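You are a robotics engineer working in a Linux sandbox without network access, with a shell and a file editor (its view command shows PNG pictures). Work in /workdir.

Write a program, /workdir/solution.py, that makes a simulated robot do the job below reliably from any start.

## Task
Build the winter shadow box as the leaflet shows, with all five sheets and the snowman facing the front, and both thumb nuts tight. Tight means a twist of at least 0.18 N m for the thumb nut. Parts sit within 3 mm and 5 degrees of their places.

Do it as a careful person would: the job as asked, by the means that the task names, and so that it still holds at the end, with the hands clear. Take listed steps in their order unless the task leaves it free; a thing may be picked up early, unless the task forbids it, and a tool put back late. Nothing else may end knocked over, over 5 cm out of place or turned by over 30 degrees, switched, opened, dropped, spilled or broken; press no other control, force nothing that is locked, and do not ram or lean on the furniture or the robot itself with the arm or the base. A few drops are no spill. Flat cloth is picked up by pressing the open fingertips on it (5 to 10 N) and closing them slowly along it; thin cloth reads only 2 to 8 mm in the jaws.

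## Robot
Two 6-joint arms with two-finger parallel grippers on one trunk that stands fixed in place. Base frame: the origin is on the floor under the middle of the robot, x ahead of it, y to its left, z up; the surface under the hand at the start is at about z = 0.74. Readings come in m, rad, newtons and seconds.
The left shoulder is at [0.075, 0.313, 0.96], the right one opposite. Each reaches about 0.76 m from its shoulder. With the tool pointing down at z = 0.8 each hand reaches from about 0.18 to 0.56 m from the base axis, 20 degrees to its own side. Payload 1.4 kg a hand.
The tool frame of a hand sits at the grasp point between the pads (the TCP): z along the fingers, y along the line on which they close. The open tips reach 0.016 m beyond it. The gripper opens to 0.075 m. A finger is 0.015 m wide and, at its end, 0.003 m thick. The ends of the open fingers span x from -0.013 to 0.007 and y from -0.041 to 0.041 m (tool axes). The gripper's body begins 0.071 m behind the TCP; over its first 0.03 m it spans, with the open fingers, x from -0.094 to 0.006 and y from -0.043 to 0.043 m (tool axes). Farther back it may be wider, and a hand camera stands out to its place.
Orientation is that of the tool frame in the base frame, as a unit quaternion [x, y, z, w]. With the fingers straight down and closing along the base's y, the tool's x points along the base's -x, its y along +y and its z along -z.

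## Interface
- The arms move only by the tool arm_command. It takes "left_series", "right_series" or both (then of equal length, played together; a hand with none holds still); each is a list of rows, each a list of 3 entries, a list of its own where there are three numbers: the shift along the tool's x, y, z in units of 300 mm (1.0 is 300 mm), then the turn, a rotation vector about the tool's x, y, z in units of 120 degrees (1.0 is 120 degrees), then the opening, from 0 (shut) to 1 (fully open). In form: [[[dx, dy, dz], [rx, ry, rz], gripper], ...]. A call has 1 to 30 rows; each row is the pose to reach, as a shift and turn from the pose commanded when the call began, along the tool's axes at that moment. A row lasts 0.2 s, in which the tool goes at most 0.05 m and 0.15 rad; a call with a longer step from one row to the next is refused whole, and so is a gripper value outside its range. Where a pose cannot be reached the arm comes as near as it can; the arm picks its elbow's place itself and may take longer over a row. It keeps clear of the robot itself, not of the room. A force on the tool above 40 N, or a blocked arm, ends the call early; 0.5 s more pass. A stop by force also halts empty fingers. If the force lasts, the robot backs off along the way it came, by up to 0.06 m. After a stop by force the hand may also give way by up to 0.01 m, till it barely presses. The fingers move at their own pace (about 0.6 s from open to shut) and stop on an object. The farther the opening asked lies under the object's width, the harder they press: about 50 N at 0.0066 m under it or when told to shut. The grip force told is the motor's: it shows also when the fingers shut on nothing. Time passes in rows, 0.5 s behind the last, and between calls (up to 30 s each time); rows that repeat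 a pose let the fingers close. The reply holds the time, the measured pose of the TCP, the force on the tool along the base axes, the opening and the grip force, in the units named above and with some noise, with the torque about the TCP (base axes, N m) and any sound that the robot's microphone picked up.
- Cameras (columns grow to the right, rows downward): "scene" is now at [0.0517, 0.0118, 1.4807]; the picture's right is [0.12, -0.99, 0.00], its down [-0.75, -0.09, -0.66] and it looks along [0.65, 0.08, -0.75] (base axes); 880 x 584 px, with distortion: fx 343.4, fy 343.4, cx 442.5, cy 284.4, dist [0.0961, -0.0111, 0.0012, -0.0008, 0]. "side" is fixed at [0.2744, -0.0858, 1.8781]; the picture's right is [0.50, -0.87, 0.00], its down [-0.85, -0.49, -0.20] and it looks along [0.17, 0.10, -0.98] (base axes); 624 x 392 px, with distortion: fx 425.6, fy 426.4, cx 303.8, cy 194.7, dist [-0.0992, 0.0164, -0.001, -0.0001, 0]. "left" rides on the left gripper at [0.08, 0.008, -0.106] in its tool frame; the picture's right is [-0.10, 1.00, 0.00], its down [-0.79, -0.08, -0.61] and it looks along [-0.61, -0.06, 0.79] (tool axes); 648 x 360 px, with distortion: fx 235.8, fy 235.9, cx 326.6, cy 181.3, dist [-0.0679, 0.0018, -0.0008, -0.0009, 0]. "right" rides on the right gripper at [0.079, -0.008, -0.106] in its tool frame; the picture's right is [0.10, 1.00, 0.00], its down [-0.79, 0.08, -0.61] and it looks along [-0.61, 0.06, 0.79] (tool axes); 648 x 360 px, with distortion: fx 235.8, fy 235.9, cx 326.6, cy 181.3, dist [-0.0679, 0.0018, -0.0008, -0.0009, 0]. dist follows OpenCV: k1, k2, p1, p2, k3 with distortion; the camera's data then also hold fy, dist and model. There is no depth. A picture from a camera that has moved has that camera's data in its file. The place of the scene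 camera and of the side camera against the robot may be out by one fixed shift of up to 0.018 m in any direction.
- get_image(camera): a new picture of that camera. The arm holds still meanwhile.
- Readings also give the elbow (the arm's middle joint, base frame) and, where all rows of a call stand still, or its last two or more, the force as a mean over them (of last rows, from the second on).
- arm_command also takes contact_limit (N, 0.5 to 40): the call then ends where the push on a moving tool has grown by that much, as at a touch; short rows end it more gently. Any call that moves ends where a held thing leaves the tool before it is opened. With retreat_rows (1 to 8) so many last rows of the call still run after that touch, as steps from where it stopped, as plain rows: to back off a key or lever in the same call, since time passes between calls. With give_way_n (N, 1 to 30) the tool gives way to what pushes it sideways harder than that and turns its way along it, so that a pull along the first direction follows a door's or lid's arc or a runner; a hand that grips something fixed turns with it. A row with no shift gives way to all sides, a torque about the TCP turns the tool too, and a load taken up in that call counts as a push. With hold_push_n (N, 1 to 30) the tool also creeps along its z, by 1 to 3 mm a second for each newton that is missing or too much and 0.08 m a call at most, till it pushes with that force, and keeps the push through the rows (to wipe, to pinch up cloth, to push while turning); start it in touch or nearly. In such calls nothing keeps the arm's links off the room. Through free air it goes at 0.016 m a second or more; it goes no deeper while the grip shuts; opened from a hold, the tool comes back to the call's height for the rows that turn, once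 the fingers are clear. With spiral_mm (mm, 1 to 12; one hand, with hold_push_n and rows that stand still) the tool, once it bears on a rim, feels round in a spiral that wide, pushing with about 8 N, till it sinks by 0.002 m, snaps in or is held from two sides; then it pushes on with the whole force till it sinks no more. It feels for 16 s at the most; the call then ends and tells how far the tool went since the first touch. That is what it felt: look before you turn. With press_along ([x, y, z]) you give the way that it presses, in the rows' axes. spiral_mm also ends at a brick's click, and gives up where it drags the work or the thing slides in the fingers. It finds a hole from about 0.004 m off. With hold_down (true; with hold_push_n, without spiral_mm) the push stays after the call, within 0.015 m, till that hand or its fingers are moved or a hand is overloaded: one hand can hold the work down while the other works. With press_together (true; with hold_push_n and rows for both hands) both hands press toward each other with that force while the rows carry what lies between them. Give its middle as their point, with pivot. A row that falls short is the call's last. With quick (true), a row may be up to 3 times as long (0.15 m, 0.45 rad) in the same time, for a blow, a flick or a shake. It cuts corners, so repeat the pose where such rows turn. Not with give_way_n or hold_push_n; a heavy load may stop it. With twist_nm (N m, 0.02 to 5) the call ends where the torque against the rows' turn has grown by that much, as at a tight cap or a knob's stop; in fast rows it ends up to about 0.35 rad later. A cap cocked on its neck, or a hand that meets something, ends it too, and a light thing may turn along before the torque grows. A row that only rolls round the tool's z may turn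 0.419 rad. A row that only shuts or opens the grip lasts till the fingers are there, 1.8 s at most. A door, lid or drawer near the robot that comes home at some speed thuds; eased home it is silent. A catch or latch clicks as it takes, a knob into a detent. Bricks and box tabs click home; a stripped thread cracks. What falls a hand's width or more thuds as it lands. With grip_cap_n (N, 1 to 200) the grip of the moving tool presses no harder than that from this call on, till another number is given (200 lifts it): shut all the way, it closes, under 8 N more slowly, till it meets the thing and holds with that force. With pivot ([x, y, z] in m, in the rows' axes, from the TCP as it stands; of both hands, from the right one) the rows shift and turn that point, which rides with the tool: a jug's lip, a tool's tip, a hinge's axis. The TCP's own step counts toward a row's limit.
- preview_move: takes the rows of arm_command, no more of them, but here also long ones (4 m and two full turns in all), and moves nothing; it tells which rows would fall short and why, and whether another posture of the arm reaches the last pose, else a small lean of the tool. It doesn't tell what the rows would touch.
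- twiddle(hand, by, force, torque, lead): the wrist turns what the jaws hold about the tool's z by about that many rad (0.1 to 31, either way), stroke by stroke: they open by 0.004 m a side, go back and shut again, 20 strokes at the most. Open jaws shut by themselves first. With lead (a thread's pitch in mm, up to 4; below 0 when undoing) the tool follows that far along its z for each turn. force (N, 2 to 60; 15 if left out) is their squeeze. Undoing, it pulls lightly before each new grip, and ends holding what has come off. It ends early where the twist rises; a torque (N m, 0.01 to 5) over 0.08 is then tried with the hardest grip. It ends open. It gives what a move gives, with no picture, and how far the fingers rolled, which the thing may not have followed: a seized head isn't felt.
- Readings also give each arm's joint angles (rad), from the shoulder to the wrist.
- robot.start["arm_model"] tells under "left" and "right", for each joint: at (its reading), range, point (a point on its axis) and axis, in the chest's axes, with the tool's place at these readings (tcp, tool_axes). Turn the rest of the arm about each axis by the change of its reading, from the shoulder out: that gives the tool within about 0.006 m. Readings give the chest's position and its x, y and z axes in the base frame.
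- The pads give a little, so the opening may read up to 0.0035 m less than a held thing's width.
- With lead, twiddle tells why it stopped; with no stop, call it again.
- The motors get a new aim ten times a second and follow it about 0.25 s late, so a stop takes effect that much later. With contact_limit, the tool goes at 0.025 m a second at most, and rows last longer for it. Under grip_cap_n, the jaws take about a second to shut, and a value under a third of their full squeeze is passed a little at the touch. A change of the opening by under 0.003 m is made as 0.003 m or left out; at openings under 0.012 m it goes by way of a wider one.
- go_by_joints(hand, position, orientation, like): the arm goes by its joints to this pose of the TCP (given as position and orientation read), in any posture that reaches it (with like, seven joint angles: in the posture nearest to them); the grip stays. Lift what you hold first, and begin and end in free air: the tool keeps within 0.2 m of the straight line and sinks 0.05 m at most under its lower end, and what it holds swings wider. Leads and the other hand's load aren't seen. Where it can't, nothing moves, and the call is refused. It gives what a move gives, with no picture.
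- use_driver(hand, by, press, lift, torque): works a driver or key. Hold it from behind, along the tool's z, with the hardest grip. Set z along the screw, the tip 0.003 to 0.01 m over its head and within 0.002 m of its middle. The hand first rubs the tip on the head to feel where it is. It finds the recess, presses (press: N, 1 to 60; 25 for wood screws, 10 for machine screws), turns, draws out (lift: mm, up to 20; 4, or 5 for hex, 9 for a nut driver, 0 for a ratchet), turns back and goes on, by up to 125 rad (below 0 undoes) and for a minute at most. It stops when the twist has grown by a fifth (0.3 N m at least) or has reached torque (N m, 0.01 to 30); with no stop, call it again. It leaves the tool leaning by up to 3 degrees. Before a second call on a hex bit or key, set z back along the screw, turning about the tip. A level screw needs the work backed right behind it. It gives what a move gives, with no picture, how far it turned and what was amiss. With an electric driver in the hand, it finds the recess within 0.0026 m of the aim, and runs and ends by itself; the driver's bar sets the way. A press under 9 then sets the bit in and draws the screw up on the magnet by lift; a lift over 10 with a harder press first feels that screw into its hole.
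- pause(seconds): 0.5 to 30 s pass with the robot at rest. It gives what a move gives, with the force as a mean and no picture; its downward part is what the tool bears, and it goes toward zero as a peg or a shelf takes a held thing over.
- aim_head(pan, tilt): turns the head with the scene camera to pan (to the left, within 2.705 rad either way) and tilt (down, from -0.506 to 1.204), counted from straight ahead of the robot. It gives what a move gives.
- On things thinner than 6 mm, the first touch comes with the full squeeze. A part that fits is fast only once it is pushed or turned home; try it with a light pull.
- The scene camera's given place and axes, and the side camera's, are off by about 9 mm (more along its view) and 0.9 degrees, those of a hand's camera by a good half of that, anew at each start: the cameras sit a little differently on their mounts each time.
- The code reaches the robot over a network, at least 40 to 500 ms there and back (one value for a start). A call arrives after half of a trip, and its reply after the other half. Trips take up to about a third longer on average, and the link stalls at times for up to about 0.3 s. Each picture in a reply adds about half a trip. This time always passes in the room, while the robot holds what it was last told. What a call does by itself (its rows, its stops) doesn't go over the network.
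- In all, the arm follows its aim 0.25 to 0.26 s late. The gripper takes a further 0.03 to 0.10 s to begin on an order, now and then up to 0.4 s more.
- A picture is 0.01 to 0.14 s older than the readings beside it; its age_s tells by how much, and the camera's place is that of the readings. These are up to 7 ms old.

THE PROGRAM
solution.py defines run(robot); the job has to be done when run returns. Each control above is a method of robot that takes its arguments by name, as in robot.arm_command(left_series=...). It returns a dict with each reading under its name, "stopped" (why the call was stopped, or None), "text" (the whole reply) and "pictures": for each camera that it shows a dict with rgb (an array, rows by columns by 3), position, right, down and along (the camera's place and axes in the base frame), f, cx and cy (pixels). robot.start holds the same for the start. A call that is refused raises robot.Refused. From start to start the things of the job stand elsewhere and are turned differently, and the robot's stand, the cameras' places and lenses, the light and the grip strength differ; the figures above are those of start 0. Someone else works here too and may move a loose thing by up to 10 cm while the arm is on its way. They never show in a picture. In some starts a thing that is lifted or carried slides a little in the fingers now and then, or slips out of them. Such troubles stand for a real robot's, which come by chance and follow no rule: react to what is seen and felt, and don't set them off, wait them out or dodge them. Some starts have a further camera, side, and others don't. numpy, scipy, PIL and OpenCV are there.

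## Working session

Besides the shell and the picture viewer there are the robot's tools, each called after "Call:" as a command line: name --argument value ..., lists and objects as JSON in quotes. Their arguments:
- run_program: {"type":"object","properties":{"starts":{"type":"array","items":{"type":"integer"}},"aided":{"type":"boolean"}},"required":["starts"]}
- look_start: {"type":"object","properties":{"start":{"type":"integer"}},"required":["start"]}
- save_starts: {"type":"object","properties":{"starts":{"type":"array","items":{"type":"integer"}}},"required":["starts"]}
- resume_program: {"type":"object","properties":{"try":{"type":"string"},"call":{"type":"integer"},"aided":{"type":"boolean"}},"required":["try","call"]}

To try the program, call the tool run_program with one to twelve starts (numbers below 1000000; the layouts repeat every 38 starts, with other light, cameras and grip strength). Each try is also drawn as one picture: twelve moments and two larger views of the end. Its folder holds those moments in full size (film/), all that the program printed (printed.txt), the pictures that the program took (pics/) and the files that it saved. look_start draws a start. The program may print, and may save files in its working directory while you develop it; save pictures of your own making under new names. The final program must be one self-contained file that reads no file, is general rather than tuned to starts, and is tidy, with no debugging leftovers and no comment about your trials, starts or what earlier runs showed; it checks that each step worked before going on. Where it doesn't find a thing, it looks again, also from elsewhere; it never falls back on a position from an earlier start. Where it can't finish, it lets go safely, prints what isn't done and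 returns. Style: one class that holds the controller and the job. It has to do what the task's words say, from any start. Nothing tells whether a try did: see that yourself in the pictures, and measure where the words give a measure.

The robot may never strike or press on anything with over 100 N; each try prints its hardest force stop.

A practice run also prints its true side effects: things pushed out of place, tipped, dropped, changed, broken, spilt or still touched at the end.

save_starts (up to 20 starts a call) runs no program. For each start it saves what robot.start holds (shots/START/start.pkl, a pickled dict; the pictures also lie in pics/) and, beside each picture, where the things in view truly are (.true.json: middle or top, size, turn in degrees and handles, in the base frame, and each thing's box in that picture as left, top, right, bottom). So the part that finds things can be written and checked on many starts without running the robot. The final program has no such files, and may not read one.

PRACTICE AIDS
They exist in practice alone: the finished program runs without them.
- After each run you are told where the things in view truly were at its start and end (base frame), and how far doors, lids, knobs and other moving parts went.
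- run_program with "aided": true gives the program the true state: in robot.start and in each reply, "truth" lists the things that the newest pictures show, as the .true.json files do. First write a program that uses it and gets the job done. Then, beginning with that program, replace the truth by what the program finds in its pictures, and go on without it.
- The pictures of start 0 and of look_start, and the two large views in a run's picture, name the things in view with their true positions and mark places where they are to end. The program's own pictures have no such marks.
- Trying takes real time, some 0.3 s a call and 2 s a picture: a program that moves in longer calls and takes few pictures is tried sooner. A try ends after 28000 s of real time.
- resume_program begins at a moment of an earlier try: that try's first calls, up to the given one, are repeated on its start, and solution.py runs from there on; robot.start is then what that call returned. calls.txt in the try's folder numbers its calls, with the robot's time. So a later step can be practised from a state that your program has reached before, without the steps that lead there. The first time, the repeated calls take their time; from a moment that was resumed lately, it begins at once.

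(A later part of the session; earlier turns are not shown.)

```bash
cd /workdir && cat lib.py | head -80; cat t108.py; grep -n "located\|flip\|mark\|Starting" runs/073_start415/printed.txt | head -40
```

```text
import glob
for _f in sorted(glob.glob('/workdir/src/[a-d]_*.py')): exec(compile(open(_f).read(),_f,'exec'))
import pickle,time
from common import grid,save,start,truth
np.set_printoptions(precision=2,suppress=True,linewidth=200)
def tcp_of(rd,h): return pose(rd[h+'_position'],Rotation.from_quat(rd[h+'_orientation']).as_matrix())
def draw(v,pts,s=3,col=(255,0,0),im=None):
    if im is None: im=cv2.resize(v.rgb,None,fx=s,fy=s,interpolation=cv2.INTER_CUBIC)
    for u in project(v,pts): cv2.circle(im,tuple(((u+.5)*s-.5).round().astype(int).tolist()),1,col,-1)
    return im
def load_class(extra=''):
    src=''.join(open(f).read() for f in sorted(glob.glob('/workdir/src/[e-x]_*.py')))+extra
    open('/tmp/cls.py','w').write(src); exec(compile(src,'/tmp/cls.py','exec'),globals()); return ShadowBoxBuilder
def replay(run,fy,extra='',verbose=False):
    st,rec,log=pickle.load(open(f'runs/{run}/rec.pkl','rb')); cur=[None]
    b=load_class(extra)(SimpleNamespace(start=st,get_image=lambda camera:cur[0])); b.state[48:50]=.513,fy
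    return b,cur,rec
def from_state(run,call):
    cls=load_class(open('/workdir/dev.py').read().split('def run(')[0]); b=Dev.__new__(Dev); np.set_printoptions(precision=3)
    vars(b).update(pickle.load(open(f'runs/{run}/state_{call}.pkl','rb'))); b.robot=SimpleNamespace(truth=[],n=0); return b
def from_pic(run,k,_c={}):
    if run not in _c: _c[run]=pickle.load(open(f'runs/{run}/rec.pkl','rb'))[0]
    cam,png,d,tr,st=_c[run][k]
    cls=load_class(open('/workdir/dev.py').read().split('def run(')[0]); b=Dev.__new__(Dev); vars(b).update(pickle.loads(st)); b.robot=SimpleNamespace(truth=tr,n=0)
    v=SimpleNamespace(**d); v.rgb=cv2.imdecode(png,1); v.soft=cv2.GaussianBlur(np.sqrt(v.rgb.astype(np.float32)+12),(0,0),.6); v.covered=np.zeros(v.rgb.shape[:2],np.uint8); b.mark_robot(v)
    return b,v
from lib import *
import sys,io,contextlib
cls=load_class(open('/workdir/dev.py').read().split('def run(')[0])
from lib import *
data=pickle.load(open('/tmp/fallen.pkl','rb'))
for r,d in data.items():
    if len(sys.argv)>1 and r[-3:] not in sys.argv[1]: continue
    b=Dev.__new__(Dev); vars(b).update(d['state']); name=d['name']; views=d['views']; b.robot=SimpleNamespace(truth=[])
    for v in views: b.tint(v,name)
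    for seed in range(2):
        b.random=np.random.default_rng(seed); t=time.time(); o=io.StringIO()
        with contextlib.redirect_stdout(o): fit=b.locate_sheet(name,views,b.box@d['last'])
        T=fit.pose; c=apply(T,(0,0,.05))
        print(r[-3:],name,'%.1fs'%(time.time()-t),round(fit.match,2),fit.count,(c-d['truth']['centre'])*1000,'tilt',round(math.acos(T[2,2])/DEG),d['truth']['tilt'],'yaw',round(wrap(heading(T,1)-math.pi)/DEG),d['truth']['yaw'],[[round(float(x),1) for x in l.split()[2:4]] for l in o.getvalue().splitlines()[:4]])
2:Starting over: the snowdrift has slipped out of the fingers
3:Starting over: the snowdrift sheet cannot be made out
4:Starting over: the snowdrift sheet cannot be made out
5:Starting over: the snowdrift sheet cannot be made out
6:Starting over: the snowdrift sheet cannot be made out
7:Starting over: the snowdrift sheet cannot be made out
```

```bash
cd /workdir && ./lg 073_start415 | grep -n "DROP\|located\|Starting\|held snowdrift" | cut -c1-220 | head -30; ./lg 073_start415 | grep -n -A22 "DROP" | cut -c1-160 | head -50
```

```text
196:held snowdrift  0.89 110 [-1.  -0.1  0.9 -4.1  6.9 -3.2] TRUE [ 0.4  0.5 -1.1] yaw -180 vs -0.1 tilt 0 vs 1
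197:Not done (DROP) snowdrift at [ -0.5   0.3 125.6]
200:Starting over: the snowdrift has slipped out of the fingers
210:located snowdrift 0.44 354 [96.6  4.6 88.1] TRUE [-48.2  -2.9 -29.5] yaw -180 vs 175.3 tilt 0 vs 76
221:located snowdrift 0.4 530 [ 275.4 -165.7  114.6] TRUE [-275.4  115.8  -47.4] yaw -180 vs 173.6 tilt 0 vs 86
230:located snowdrift 0.45 1044 [ 336.6 -160.9   40.3] TRUE [-335.4  111.    28.8] yaw -180 vs -1.6 tilt 0 vs 88
245:located snowdrift 0.57 443 [ 445.4 -172.    63.5] TRUE [-451.1  126.    26.3] yaw -180 vs 23.8 tilt 0 vs 112
252:located snowdrift 0.38 642 [ 439.6 -167.6   66.3] TRUE [-445.5  121.6   23.4] yaw -180 vs 23.8 tilt 0 vs 112
259:located snowdrift 0.38 852 [ 431.8 -176.3   57.2] TRUE [-445.5  129.7   25.6] yaw -180 vs 13.5 tilt 0 vs 104
260:Starting over: the snowdrift sheet cannot be made out
273:located snowdrift 0.47 439 [ 441.5 -168.8   64.9] TRUE [-448.9  123.4   25.6] yaw -180 vs 23.2 tilt 0 vs 113
280:located snowdrift 0.35 655 [ 437.1 -165.7   67.1] TRUE [-444.3  120.3   23.7] yaw -180 vs 25.2 tilt 0 vs 113
287:located snowdrift 0.29 857 [ 420.  -172.9   59.2] TRUE [-434.   126.4   23.8] yaw -180 vs 13.2 tilt 0 vs 104
288:Starting over: the snowdrift sheet cannot be made out
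298:located snowdrift 0.55 491 [ 444.4 -174.    65.2] TRUE [-449.5  126.1   19. ] yaw -180 vs 15.6 tilt 0 vs 105
305:located snowdrift 0.3 660 [ 470.  -144.6   18.6] TRUE [-429.2  144.2   23.5] yaw -180 vs 20.4 tilt 0 vs 55
312:located snowdrift 0.42 817 [ 461.6 -207.4   43.2] TRUE [-453.   158.3   32. ] yaw -180 vs 18.0 tilt 0 vs 95
313:Starting over: the snowdrift sheet cannot be made out
323:located snowdrift 0.64 483 [ 448.3 -172.2   60.6] TRUE [-453.9  125.    25.6] yaw -180 vs 17.6 tilt 0 vs 108
330:located snowdrift 0.42 587 [ 418.5 -222.9   62.4] TRUE [-434.2  177.1   21.2] yaw -180 vs 8.7 tilt 0 vs 105
337:located snowdrift 0.41 884 [ 425.3 -177.9   54.2] TRUE [-441.5  131.8   27.6] yaw -180 vs 4.8 tilt 0 vs 102
338:Starting over: the snowdrift sheet cannot be made out
348:located snowdrift 0.57 501 [ 441.7 -172.5   66.4] TRUE [-444.4  125.3   20.8] yaw -180 vs 23.0 tilt 0 vs 109
355:located snowdrift 0.35 605 [ 464.2 -156.8   31.8] TRUE [-421.9  140.2   18.2] yaw -180 vs 19.7 tilt 0 vs 65
362:located snowdrift 0.25 844 [ 431.1 -173.1   53.8] TRUE [-446.4  127.1   29.5] yaw -180 vs 13.0 tilt 0 vs 104
363:Starting over: the snowdrift sheet cannot be made out
197:Not done (DROP) snowdrift at [ -0.5   0.3 125.6]
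198-
199-=== dropped call 242 clock 496.4 cpu 80
200-Starting over: the snowdrift has slipped out of the fingers
201-[245 p61] sight scene 0.07 0.85 610 [  4.2  -2.1  38.1 -15.9 -11.7  11. ]
202-[248 p62] sight left 0.0 0.78 337 [ 0.3 -0.5 -0.8 -3.5  3.6  0.5]
203-[250 p63] sight left 0.0 0.83 366 [ 0.4 -0.1 -1.   0.3  0.5 -1.8]
204-[253 p64] sight right 0.0 0.79 337 [ 0.3 -0.1 -0.6 -2.   3.8 -0.3]
205-[255 p65] sight right 0.0 0.83 365 [ 0.2  0.2 -0.5  1.1  1.7  0.5]
206-flip 0.0 12.950303679007988 1.4887026709125646
207-flip 6.958842217922211 12.950303679007988 -0.9999722992096977
208-flip 0.0 -10.888582389120522 -0.9986071093330404
209-flip -3.0 -10.88858238912052 0.5098767376301739
210-located snowdrift 0.44 354 [96.6  4.6 88.1] TRUE [-48.2  -2.9 -29.5] yaw -180 vs 175.3 tilt 0 vs 76
211-[258 p66] sight left 0.0 0.81 227 [ 1.  -0.7  0.4 -7.8 -0.5 -2. ]
212-[260 p67] sight left 0.0 0.87 333 [-0.4  0.5  0.2  0.4  2.3 -0.8]
213-[262 p68] sight left 0.0 0.85 280 [-0.2  0.1 -0.5  1.1 -1.5  1. ]
214-[265 p69] sight right 0.0 0.84 211 [-0.1  0.1 -0.1  2.3  5.1  1.3]
215-[267 p70] sight right 0.0 0.88 327 [-1.1 -0.5 -0.1  0.7  4.9  2.2]
216-[269 p71] sight right 0.0 0.83 270 [ 0.5  0.6  0.5  2.1 -2.5 -1.9]
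217-flip 0.0 15.231252040107062 -0.5383123917226973
218-flip -1.0 15.231252040107071 0.690162924735107
219-flip 0.0 14.333156871023334 -0.6064261852922204
```

```bash
cd /workdir && cat > /tmp/p2.py <<'EOF'
from ed import sub
sub("src/g_find.py", """            away = np.linalg.norm(middles[:, :3, 3] - middle[:3, 3], axis=1) / stray
            return sheet_merits(views, part, middles, min(0.45, 0.8 * share)) - ramp(sunk, 0.0, 0.03) - ramp(away, 6, 9)
""", """            away = np.linalg.norm(middles[:, :3, 3] - middle[:3, 3], axis=1) / stray
            return (sheet_merits(views, part, middles, min(0.45, 0.8 * share)) - ramp(sunk, 0.0, 0.03)
                    - ramp(away, 6, 9) - ramp(middles[:, 0, 3], self.back - 0.07, self.back))
""")
EOF
PYTHONPATH=. python3 /tmp/p2.py; cat > t120.py <<'EOF'
from lib import *
import io,contextlib
run='073_start415'; name='snowdrift'
bv=[from_pic(run,k) for k in range(61,72)]
b=bv[0][0]; views=[v for _,v in bv]; print(b.back,b.box[:3,3])
last=b.box@pose((0,0,.1256))@pose(R=SEATS[name][0][:3,:3])
ims=[]
for n in (5,11):
    vs=views[:n]
    for v in vs: b.tint(v,name)
    for seed in range(2):
        b.random=np.random.default_rng(seed); o=io.StringIO()
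        with contextlib.redirect_stdout(o): fit=b.locate_sheet(name,vs,last)
        print(n,round(fit.match,2),fit.count,(inv(b.box)@fit.pose)[:3,3]*1000, round(math.acos(fit.pose[2,2])/DEG))
    part=PARTS[name]
    for label,T in [('seat',SEATS[name][0]),('rail',b.racked[name])]+[(o,SEATS[o][0]) for o in SLOTS if o!=name]:
        T=b.box@T
        f=fit_pose(vs, part.outline, T, [0.01] * 3 + [0.1] * 3, b.solids(name), part.own, (5, 4, 3, 2, 2))
        print(label,round(f.match,2),f.count,(f.pose-T)[:3,3]*1000,[round(float(sheet_merits(vs,part,(T@pose(SHEET_MIDDLE))[None],d)[0]),3) for d in (0,.45)], [round(bar_colours(v,colour_maps(v),name,T).mean(),2) for v in vs])
for v in views[1:10:2]:
    ims+= [v.rgb, np.repeat((v.tint*255).astype(np.uint8)[...,None],3,2)]
save('a',np.vstack([np.hstack(ims[i:i+2]) for i in range(0,8,2)]))
EOF
python3 t120.py; grep -n "def bar_colours" -A10 src/d_colour.py
```

```text
0.7168296265539618 [ 0.4 -0.   0.7]
5 0.65 329 [  4.8   7.7 117.1] 164
5 0.62 309 [92.3  0.  78.8] 68
seat 0.72 297 [ 0.6 -1.  -0.3] [0.447, -0.219] [0.0, 0.66, 0.57, 0.96, 0.55]
rail 0.35 378 [-5. -6.  1.] [0.025, -0.778] [0.04, 0.66, 0.0, 0.13, 0.6]
night sky 0.68 22 [ 0.5  0.  -1.4] [0.0, 0.0] [0.0, 0.0, 0.0, 0.0, 0.0]
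village 0.84 134 [ 5.2 -0.1  0.7] [0.0, 0.0] [0.0, 0.0, 0.0, 0.0, 0.0]
fir wood 0.86 103 [ 2.7 -0.   0.1] [0.0, 0.0] [0.05, 0.0, 0.0, 0.0, 0.0]
front arch 0.54 491 [-3.1  0.6  3.4] [0.026, -0.556] [0.16, 0.01, 0.3, 0.04, 0.47]
11 0.42 336 [-44.8  49.5  10.2] 89
11 0.32 459 [225.4 -86.  128.6] 41
seat 0.75 616 [ 0.3 -0.   0.9] [0.826, -0.564] [0.0, 0.66, 0.57, 0.96, 0.55, 0.27, 0.6, 1.0, 0.81, 0.81, 0.99]
rail 0.23 682 [2.8 0.3 0.5] [0.037, -1.369] [0.04, 0.66, 0.0, 0.13, 0.6, 0.66, 0.27, 0.0, 0.77, 0.0, 0.0]
night sky 0.61 235 [0.3 1.1 0. ] [0.0, 0.0] [0.0, 0.0, 0.0, 0.0, 0.0, 0.0, 0.0, 0.0, 0.0, 0.0, 0.0]
village 0.83 318 [ 0.4 -2.7  0.8] [0.0, -0.005] [0.0, 0.0, 0.0, 0.0, 0.0, 0.0, 0.0, 0.0, 0.0, 0.0, 0.0]
fir wood 0.87 292 [ 3.  -0.   0.7] [0.0, -0.01] [0.05, 0.0, 0.0, 0.0, 0.0, 0.0, 0.0, 0.0, 0.0, 0.0, 0.0]
front arch 0.45 640 [-1.8  2.7  0.2] [0.046, -1.374] [0.16, 0.01, 0.3, 0.04, 0.47, 0.0, 0.04, 0.48, 0.0, 0.56, 0.29]
47:def bar_colours(view, maps, name, T):
48-    """How much a sheet's colour shows on each third of where its top bar would be."""
49-    bar = apply(T, line((-2, -55, 94), (-2, 55, 94), 21)[:, :3])
50-    return lookup(view, maps[SHEET_COLOURS[name]], project(view, bar)).reshape(3, -1).mean(1)
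51-
52-
53-def scatter(centre, span, count, turns):
54-    """Poses on a level grid round a point, with each of the given rotations."""
55-    steps = np.linspace(-span, span, count)
56-    poses = np.tile(np.eye(4), (len(turns), count, count, 1, 1))
57-    poses[..., :3, :3] = np.array(turns)[:, None, None]
```

View /workdir/v/a.png

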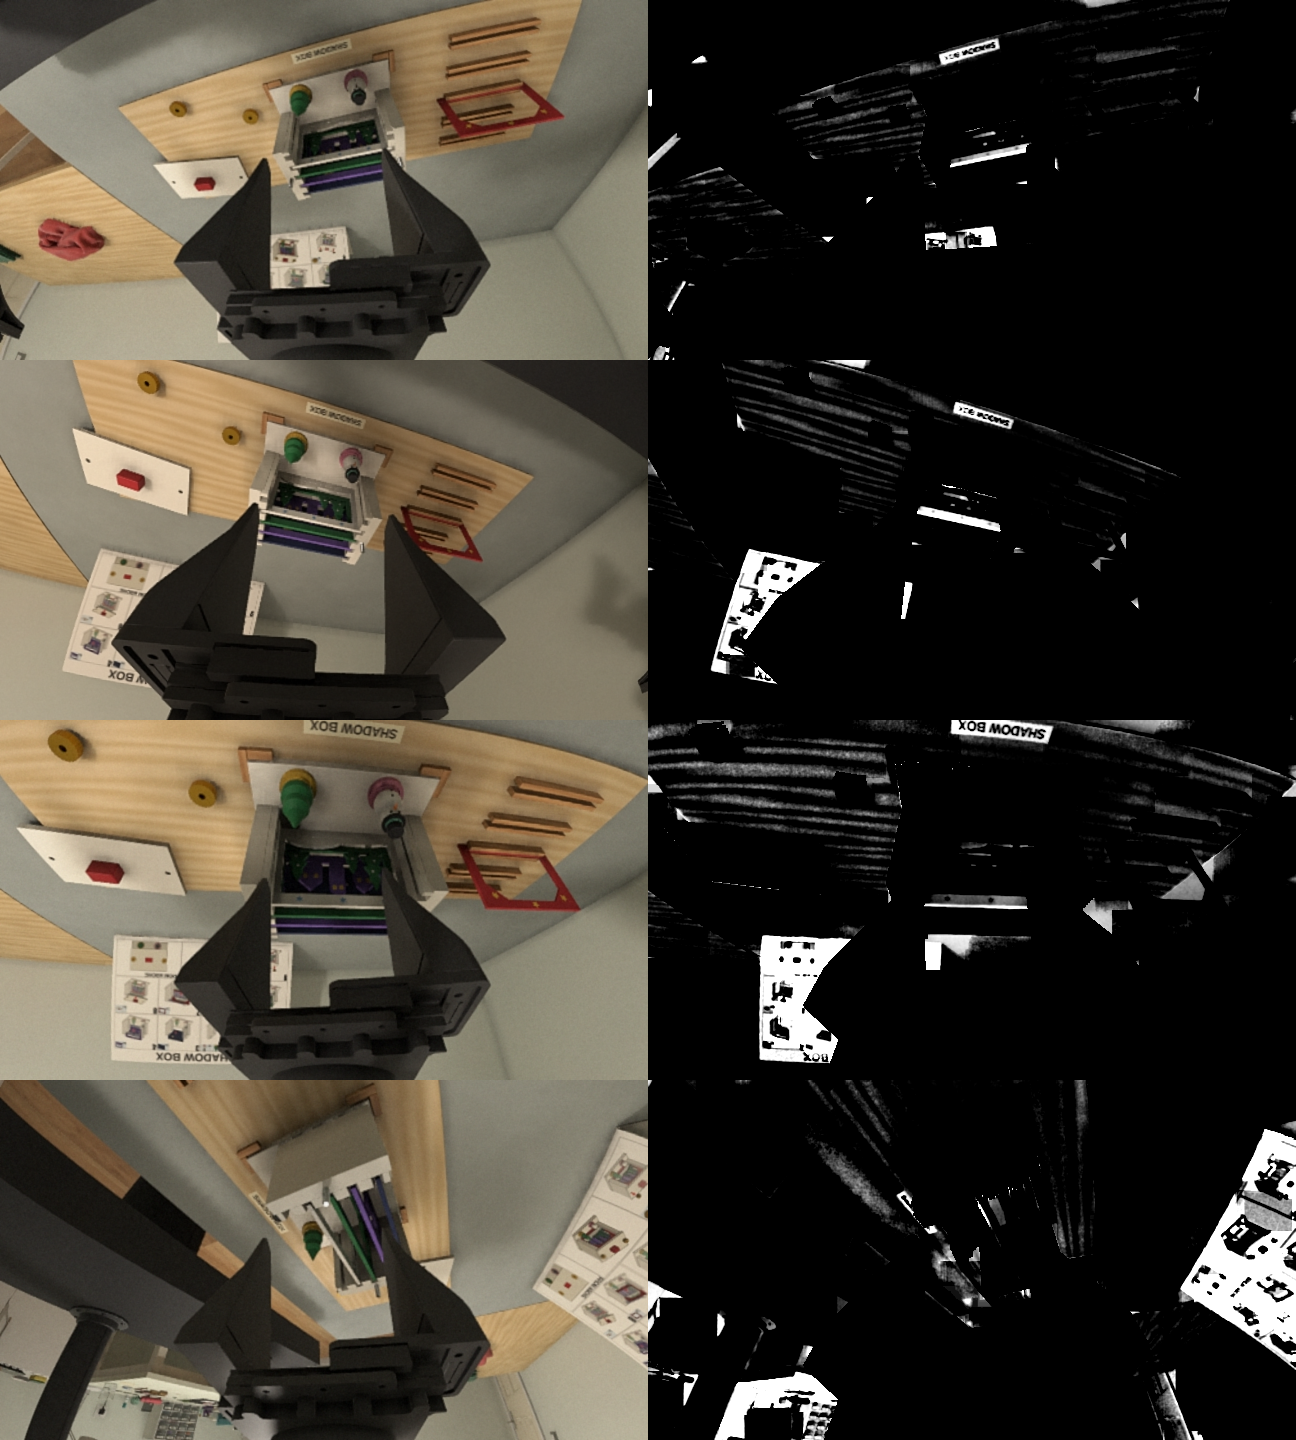

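```bash
cd /workdir && cat > /tmp/p3.py <<'EOF'
from ed import sub
sub("src/g_find.py", """        stray = 0.005 if self.things[name].hand else 0.07
""", """        stray, habit = (0.005, 1.5) if self.things[name].hand else (0.07, 0.3)
""")
sub("src/g_find.py", """        fit = fit_pose(views, part.outline, T, [0.01] * 3 + [0.1] * 3, solids, part.own, (5, 4, 3, 2, 2))

""", """        fit = fit_pose(views, part.outline, T, [0.01] * 3 + [0.1] * 3, solids, part.own, (5, 4, 3, 2, 2))
        for T in () if self.things[name].hand else (SEATS[name][0], self.racked[name]):
            slotted = fit_pose(views, part.outline, self.box @ T, [0.001] * 3 + [0.01] * 3, solids, part.own, (3, 2, 2))
            print("DBG slotted", round(slotted.match, 2), slotted.count, round(fit.match, 2))
            if slotted.match > max(0.65, fit.match) and slotted.count > 100:
                fit = slotted

""")
sub("src/g_find.py", """            return (sum(mark_merit(view, part, T, solids) for view in views) + 0.3 * np.sum(T[:3, :3] * last[:3, :3])
                    + 30 * merits_of(T[None] @ pose(SHEET_MIDDLE), 1.0)[0])
""", """            return (sum(mark_merit(view, part, T, solids) for view in views) + habit * np.sum(T[:3, :3] * last[:3, :3])
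                    + 30 * merits_of(T[None] @ pose(SHEET_MIDDLE), 1.0)[0])
""")
EOF
PYTHONPATH=. python3 /tmp/p3.py; sed -i 's/o.getvalue().splitlines()\[:4\]\]/o.getvalue().splitlines()[:2]]/; s/round(float(x),1) for x in l.split/round(float(x),2) for x in l.split/; s/for seed in range(2)/for seed in range(1)/' t108.py; (python3 t120.py | grep "^5\|^11") & python3 t108.py; wait; ./lg 073_start416 | grep -n "DROP\|located\|flip\|Starting\|plan \|stop\|meetings\|failed" | cut -c1-200 | sed -n '/DROP/,$p' | head -70
```

```text
5 0.69 317 [ 0.4 -0.  21.1] 0
5 0.69 317 [ 0.4 -0.  21.1] 0
11 0.76 616 [ 0.3 -0.  21.8] 0
11 0.76 616 [ 0.3 -0.  21.8] 0
199:Not done (DROP) snowdrift at [  0.5  -1.2 139.4]
202:Starting over: the snowdrift has slipped out of the fingers
208:flip 4.269486308097839 -24.830957124680957 2.65053210032848
209:flip 0.0 -24.830957124680953 -0.9995296698632135
210:flip -0.8719546794891357 -27.57084041395364 -0.6516077770255311
211:flip 0.0 -27.57084041395363 -0.9993946534397353
212:located snowdrift 0.51 560 [  2.2 -35.7 110.9] TRUE [ 4.8  3.7 -8.2] yaw 180 vs -1.0 tilt 32 vs 34
219:flip 0.39334166049957275 15.307146693428267 0.155657913672253
220:flip 0.0 15.307146693428267 -0.019403752195469637
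221:flip -3.960951566696167 3.878992665978255 -0.1544881205989141
222:flip 0.0 3.878992665978255 0.018233959122130716
223:located snowdrift 0.36 374 [-45.2  48.7   7.6] TRUE [ 47.2  -2.9 133.1] yaw 180 vs -84.9 tilt 32 vs 86
228:flip 0.0 56.578865400228196 -0.45917263326654345
229:flip 0.0 56.57886540022818 0.9093425033225984
230:flip 0.0 44.79311880634698 -0.3644823942886015
231:flip 0.0 44.79311880634698 -0.08568747576745359
232:located snowdrift 0.42 968 [ 312.6 -171.2  126.7] TRUE [-296.8  119.5    6.1] yaw 180 vs -17.8 tilt 32 vs 77
233:Starting over: the snowdrift sheet cannot be made out
239:flip 0.0 8.01694981359653 -0.8575274038294247
240:flip 0.0 8.01694981359653 -0.7007963861435934
241:flip 0.0 6.87445414244585 0.806432489820066
242:flip 0.0 6.874454142445857 0.7518913001529525
243:located snowdrift 0.38 183 [ 207.9 -123.1  185. ] TRUE [-232.5  114.   -80.1] yaw 180 vs 91.2 tilt 32 vs 38
250:flip 0.0 23.59171421493275 0.5605662866973764
251:flip 0.0 23.59171421493274 -0.6590451375227724
252:flip 0.0 19.59395337125522 0.4136450740546006
253:flip 0.0 19.593953371255214 -0.31516622322920407
254:located snowdrift 0.37 511 [ 302.7 -144.3  135.7] TRUE [-288.2   76.2   -4.2] yaw -154 vs 14.4 tilt 72 vs 93
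259:flip 0.0 36.36642998552059 0.6709396508193325
260:flip 0.4925386905670166 36.366429985520575 -0.5797915781491944
261:flip 0.0 34.380936308398155 0.16451170127008133
262:flip -1.0 34.380936308398155 -0.255659773940219
263:located snowdrift 0.3 764 [ 330.7 -142.5  110. ] TRUE [-312.1   74.7   17.7] yaw -157 vs -174.0 tilt 71 vs 87
264:Starting over: the snowdrift sheet cannot be made out
270:flip 0.0 49.253560191795195 -0.9741172986966065
271:flip 0.11687111854553223 49.253560191795195 1.6240396863650217
272:flip 0.0 1.2743279181657408 0.12347019548524335
273:flip -7.5 1.274327918165742 -0.7733925831536583
274:located snowdrift 0.78 665 [-33.  -42.5 114. ] TRUE [ 0.3  0.3 -0.5] yaw -157 vs -15.9 tilt 71 vs 71
281:flip 0.0 82.60165624330708 -0.9752029338177833
282:flip -3.2756637930870056 82.60165624330708 1.6157509266933072
283:flip 0.0 -17.345760051375876 0.13279540743559065
284:flip -16.0 -17.345760051375887 -0.7733434003111146
285:located snowdrift 0.76 1486 [-32.9 -42.3 114.2] TRUE [ 0.   0.2 -0.4] yaw -157 vs 163.5 tilt 71 vs 71
288:meetings right 0 9
289:meetings right 0 9
290:meetings left 0 9
291:meetings right 0 9
292:meetings right 0 9
293:meetings right 0 9
294:meetings right 0 9
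295:meetings right 0 9
296:meetings right 0 9
297:meetings left 0 9
298:meetings left 0 9
299:meetings left 4 0.709843642227862
300:plan snowdrift 0.09 left 0.03 [-32.9 -42.3 114.2] yaw -157 pitch -20 yaw -157 pitch -20
307:meetings left 3 0.5906037876572753
311:flip 0.0 13.743130891344721 -0.9981240074493399
312:flip -1.0 13.743130891344718 2.9967659081755333
313:flip 0.0 6.068421622010257 -0.9987955948920366
314:flip -0.5 6.068421622010256 -0.9998463058341569
315:located snowdrift 0.51 277 [-32.4 152.  266.7] TRUE [-2.   1.9 -5.2] yaw 33 vs 87.3 tilt 72 vs 72
316:plan snowdrift 0.61 right 0.022 [ 0.  0. 21.] yaw 177 pitch -44 yaw 90 pitch 25
321:flip -1.0 7.620594407919214 2.991344453744029
322:flip 0.0 7.620594407919216 -0.999999258046752
323:flip -0.5 0.24630502304618732 -0.9915326798745628
324:flip 0.0 0.2463050230461925 -0.9998125158227132
325:located snowdrift 0.43 268 [-30.5 147.  276.1] TRUE [-2.6  6.3 -9.4] yaw 34 vs 88.1 tilt 72 vs 77
327:flip -1.5 0.05038001117417534 2.9987618099637956Traceback (most recent call last):
  File "/workdir/t108.py", line 12, in <module>
    with contextlib.redirect_stdout(o): fit=b.locate_sheet(name,views,b.box@d['last'])
                                            ~~~~~~~~~~~~~~^^^^^^^^^^^^^^^^^^^^^^^^^^^^
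  File "/tmp/cls.py", line 491, in locate_sheet
    for T in () if self.things[name].hand else (SEATS[name][0], self.racked[name]):
                                                                ^^^^^^^^^^^
AttributeError: 'Dev' object has no attribute 'racked'. Did you mean: 'backed'?
```

```bash
cd /workdir && cat > /tmp/p4.py <<'EOF'
from ed import sub
s=open('src/g_find.py').read()
a=s.index("        T = evolve(merits_of, np.array(seeds)"); b=s.index("        def likeliness(T):")
s=s[:a]+"""        starts = evolve(merits_of, np.array(seeds), self.random) @ pose(-SHEET_MIDDLE), self.where(name)
        *fits, seated = (fit_pose(views, part.outline, T, [0.01] * 3 + [0.1] * 3, solids, part.own, (5, 4, 3, 2, 2))
                         for T in (*starts, self.box @ SEATS[name][0]))
        print("DBG fits", *(round(fit.match, 2) for fit in (*fits, seated)))
        fit = max(fits + [seated] * int(seated.match > 0.65), key=lambda fit: fit.match * (fit.count > 100))

"""+s[b:]
open('src/g_find.py','w').write(s)
EOF
PYTHONPATH=. python3 /tmp/p4.py; sed -i 's/\[\[round.*$/o.getvalue().splitlines()[0])/' t108.py;  (python3 t120.py | grep "^5\|^11") & python3 t108.py; wait; ./lg 073_start416 | grep -n "DROP\|located\|flip\|Starting\|plan \|stop\|meetings\|failed" | cut -c1-200 | sed -n '/DROP/,$p' | sed -n '70,120p'
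```

```text
5 0.72 297 [ 0.6 -1.  20.7] 0
5 0.72 297 [ 0.6 -1.  20.7] 0
11 0.75 616 [ 0.3 -0.  21.9] 0
11 0.75 616 [ 0.3 -0.  21.9] 0
401 night sky 3.9s 0.63 386 [-12.9   1.2   4.4] tilt 30 30 yaw -90 -90.0 DBG fits 0.63 0.38 0.38
400 fir wood 5.1s 0.66 283 [-2.5  4.5  1.3] tilt 50 55 yaw -90 -90.0 DBG fits 0.66 0.12 0.47
402 village 5.2s 0.78 442 [-11.5   6.    0.9] tilt 99 97 yaw -90 -90.0 DBG fits 0.78 0.02 0.48
403 night sky 4.2s 0.57 387 [ 1.4 -0.3  3.4] tilt 29 30 yaw -91 -90.0 DBG fits 0.57 0.05 0.42
404 snowdrift 5.6s 0.77 335 [0.9 0.5 0.7] tilt 89 90 yaw 0 -1.0 DBG fits 0.77 0.19 0.54
405 fir wood 5.2s 0.74 436 [-0.7 -4.3  0.6] tilt 39 39 yaw -92 -91.0 DBG fits 0.74 0.14 0.49
406 snowdrift 5.4s 0.62 295 [ 9.8 19.1 -7.5] tilt 80 36 yaw -167 -89.0 DBG fits 0.62 0.18 0.57
407 front arch 6.1s 0.76 428 [ 6.  -3.9  0.4] tilt 3 0 yaw -90 -90.0 DBG fits 0.76 0.04 0.49
408 village 5.2s 0.85 480 [ 7.3  3.  -0.3] tilt 89 88 yaw 91 91.0 DBG fits 0.85 0.22 0.36
409 night sky 3.8s 0.84 339 [-8.  -5.1  0.3] tilt 1 0 yaw -90 -91.0 DBG fits 0.84 0.09 0.24
410 snowdrift 4.8s 0.58 355 [ 0.2 -0.   6.4] tilt 28 30 yaw -89 -90.0 DBG fits 0.58 0.0 0.57
411 front arch 5.5s 0.73 626 [ 3.5 -5.   1.3] tilt 107 108 yaw -92 -91.0 DBG fits 0.73 0.09 0.5
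412 front arch 5.7s 0.76 526 [-5.6 -4.  -4.2] tilt 94 95 yaw -76 -76.0 DBG fits 0.76 0.0 0.48
327:flip -1.5 0.05038001117417534 2.9987618099637956
328:flip 0.2808389663696289 0.05038001117417257 -0.9990586328365092
329:flip -0.5 -5.6158520243131544 -0.9999997704320737
330:flip 0.0 -5.615852024313152 -0.9997034066952125
331:located snowdrift 0.7 338 [-34.  154.  264.2] TRUE [-0.4  1.5 -1.1] yaw 34 vs -92.4 tilt 72 vs 73
332:Starting over: no hand can carry the snowdrift from where it is
333:stop stopped in row 14 (left hand): the force on the tool passed its limit at 47 N (the readings are from after the stop); the commanded pose is now the measured one []
334:Starting over: the left hand finds no free way to [ 0.4 -0.   0.9]
335:Starting over: the left hand finds no free way to [ 0.4 -0.   0.9]
336:build failed: giving up the step: fit sheet snowdrift
337:empty hands failed: the left hand finds no free way to [ 0.4 -0.   0.9]
366:push board back failed: the snowdrift has slipped out of the fingers
```

```bash
cd /workdir && cat > /tmp/p5.py <<'EOF'
from ed import sub
sub("src/g_find.py", """                if reach < 0.3:
                    return
""", """                if reach < 0.3:
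                    if holder:
                        self.arms[holder].plan.origin = self.arms[holder].plan.origin @ inv(T) @ fit.pose
                    return
""")
sub("src/i_handle.py", """        if not plan.width - 0.0037 < width < plan.width + 0.003 and not (name in FIGURES and 0.02 < width < 0.033):
""", """        excess = 0.006 if part.sheet and not plan.final else 0.003
        if not -0.0037 < width - plan.width < excess and not (name in FIGURES and 0.02 < width < 0.033):
""")
sub("src/j_job.py", """                self.hover(name, plan, 0.018, exact=name in SLOTS)
                self.lower(name, plan, 0.0, 1.5)
                self.let_go(hand, plan.opening)
""", """                try:
                    self.hover(name, plan, 0.018, exact=name in SLOTS)
                    self.lower(name, plan, 0.0, 1.5)
                except Blocked:
                    self.sink(hand)
                self.let_go(hand, plan.opening)
""")
sub("src/j_job.py", """    def empty_hands(self):
""", """    def sink(self, hand):
        \"\"\"Lowers a hand with its load straight down, as far as there is room.\"\"\"
        solids, load, T = self.surroundings(hand), self.load(hand), self.tool(hand)
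        for lower in [shifted(T, dz=-0.004 * k) for k in range(1, 100)]:
            if self.reserve(hand, lower) < 0 or self.clearance(hand, self.solve(hand, lower), 0.02, solids, load) < 0.003:
                break
            T = lower
        self.straight(hand, T)

    def empty_hands(self):
""")
sub("src/j_job.py", """        if self.home_of_box is not None:
            self.attempt(self.push_board_back)""", """        if self.home_of_box is not None and not any(map(self.held, SIDE)):
            self.attempt(self.push_board_back)""")
EOF
PYTHONPATH=. python3 /tmp/p5.py; python3 mk.py final; awk 'length>120 {print FILENAME": "FNR": "$0}' solution.py; python3 /tmp/unused.py
```

```text
solution.py: 1272:         """Notes in a view how far it looks and where a sheet's colour shows; white counts only in thin, strange bars."""
solution.py: 2381:             if self.reserve(hand, lower) < 0 or self.clearance(hand, self.solve(hand, lower), 0.02, solids, load) < 0.003:
unused def __init__
```

```bash
cd /workdir && cat > /tmp/p6.py <<'EOF'
from ed import sub
sub("src/g_find.py", '''"""Notes in a view how far it looks and where a sheet's colour shows; white counts only in thin, strange bars."""''',
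 '''"""Notes in a view how far it looks and where a sheet's colour shows; white counts only in thin, new bars."""''')
sub("src/j_job.py", """        solids, load, T = self.surroundings(hand), self.load(hand), self.tool(hand)
        for lower in [shifted(T, dz=-0.004 * k) for k in range(1, 100)]:
            if self.reserve(hand, lower) < 0 or self.clearance(hand, self.solve(hand, lower), 0.02, solids, load) < 0.003:
                break
            T = lower
        self.straight(hand, T)
""", """        solids, load, goal = self.surroundings(hand), self.load(hand), self.tool(hand)
        for T in [shifted(goal, dz=-0.004 * k) for k in range(1, 100)]:
            if self.reserve(hand, T) < 0 or self.clearance(hand, self.solve(hand, T), 0.02, solids, load) < 0.003:
                break
            goal = T
        self.straight(hand, goal)
""")
EOF
PYTHONPATH=. python3 /tmp/p6.py; python3 mk.py final; awk 'length>120 {print FILENAME": "FNR": "$0}' solution.py; cp solution.py final_v2.py; python3 mk.py b1.py; cat dev.py | head -90
```

```text
import pickle, base64, traceback, time, zlib
np.set_printoptions(precision=1, suppress=True, linewidth=200, legacy='1.25')
TRUE = {"snowman": "snowman", "fir": "fir figure", "roof": "roof", "first nut": "nut", "second nut": "nut"}
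def dbg_angles(T): return 'yaw %.0f pitch %.0f' % (wrap(heading(T, 1) - math.pi / 2) / DEG, math.atan2(-T[2, 0], -T[2, 2]) / DEG)
class Counted:
    def __init__(s, robot, n=0): s.r, s.n, s.start, s.Refused, s.truth = robot, n, robot.start, robot.Refused, robot.start.get('truth', [])
    def __getattr__(s, k):
        def call(**kw):
            r = getattr(s.r, k)(**kw)
            s.n += 1
            if k == 'get_image': s.truth = r.get('truth', [])
            return r
        return call
class Dev(ShadowBoxBuilder):
    views = []; log = []
    def snap(self, camera):
        v = super().snap(camera); print(f'[{self.robot.n} p{len(Dev.views)}]', end=' ')
        Dev.views.append((camera, cv2.imencode('.png', v.rgb)[1], {k: x for k, x in vars(v).items() if k not in ('rgb', 'soft', 'covered')}, self.robot.truth, pickle.dumps(self.pack())))
        return v
    def send(self, series, **o):
        r = super().send(series, **o)
        for h in series: Dev.log.append((h, inverse(h, self.arms[h].sent), self.arms[h].q, self.reading[h + '_ft_force'], self.reading[h + '_ft_torque']))
        return r
    def pack(self): return {k: v for k, v in vars(self).items() if k != 'robot'}
    def mark(self, tag):
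        print(f'\n=== {tag} call {self.robot.n} clock {self.reading["clock"]} cpu {time.process_time():.0f}')
        pickle.dump(self.pack(), open(f'state_{self.robot.n}.pkl', 'wb'))
    def dbg_error(self, name, T=None):
        """truth minus estimate (mm), both taken against the box; then yaw and tilt"""
        T = self.where(name) if T is None else T
        ts = [t for t in self.robot.truth if TRUE.get(name, name + ' sheet') in t['name']]
        if not ts: return ''
        for f in self.robot.truth:
            if 'box frame' in f['name']: self.gauge = pose((*f['centre'][:2], .74), rz((f['yaw'] + 90) * DEG))
        if not hasattr(self, 'gauge') or np.shape(self.gauge) != (4, 4): return ''
        T = inv(self.box) @ T; c = apply(T, (0, 0, ts[0]['size'][2] / 2)); G = inv(self.gauge)
        t = min(ts, key=lambda t: np.linalg.norm(c - apply(G, t['centre'])))
        return f"TRUE {(apply(G, t['centre']) - c) * 1000} yaw {wrap((t['yaw'] - 90) * DEG + heading(G)) / DEG:.0f} vs {heading(T) / DEG:.1f} tilt {t['tilt']} vs {math.acos(min(1, T[2, 2])) / DEG:.0f}"
def run(robot):
    import sys
    out = sys.stdout; sys.stdout = open('log.txt', 'w', buffering=1)
    b = Dev.__new__(Dev)
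    if STATES:
        state, call = min(((pickle.loads(zlib.decompress(base64.b64decode(s))), c) for s, c in STATES), key=lambda sc: sum(np.abs(np.subtract(sc[0]['reading'][h + '_joint angles'], robot.start[h + '_joint angles'])).sum() for h in SIDE))
        vars(b).update(state); b.robot = Counted(robot, call)
    else: b.__init__(Counted(robot))
    try: body(b)
    except Exception: print(traceback.format_exc())
    finally:
        b.mark('end'); pickle.dump((Dev.views, Dev.log), open('rec.pkl', 'wb')); sys.stdout.close(); sys.stdout = out
        lines = open('log.txt').read().splitlines()
        print('\n'.join(l[:110] for l in lines if any(k in l for k in ('Starting over', 'failed:', 'Not done', 'is built', '=== end', 'thing left', 'passed its limit', 'was blocked')))[-900:])
```

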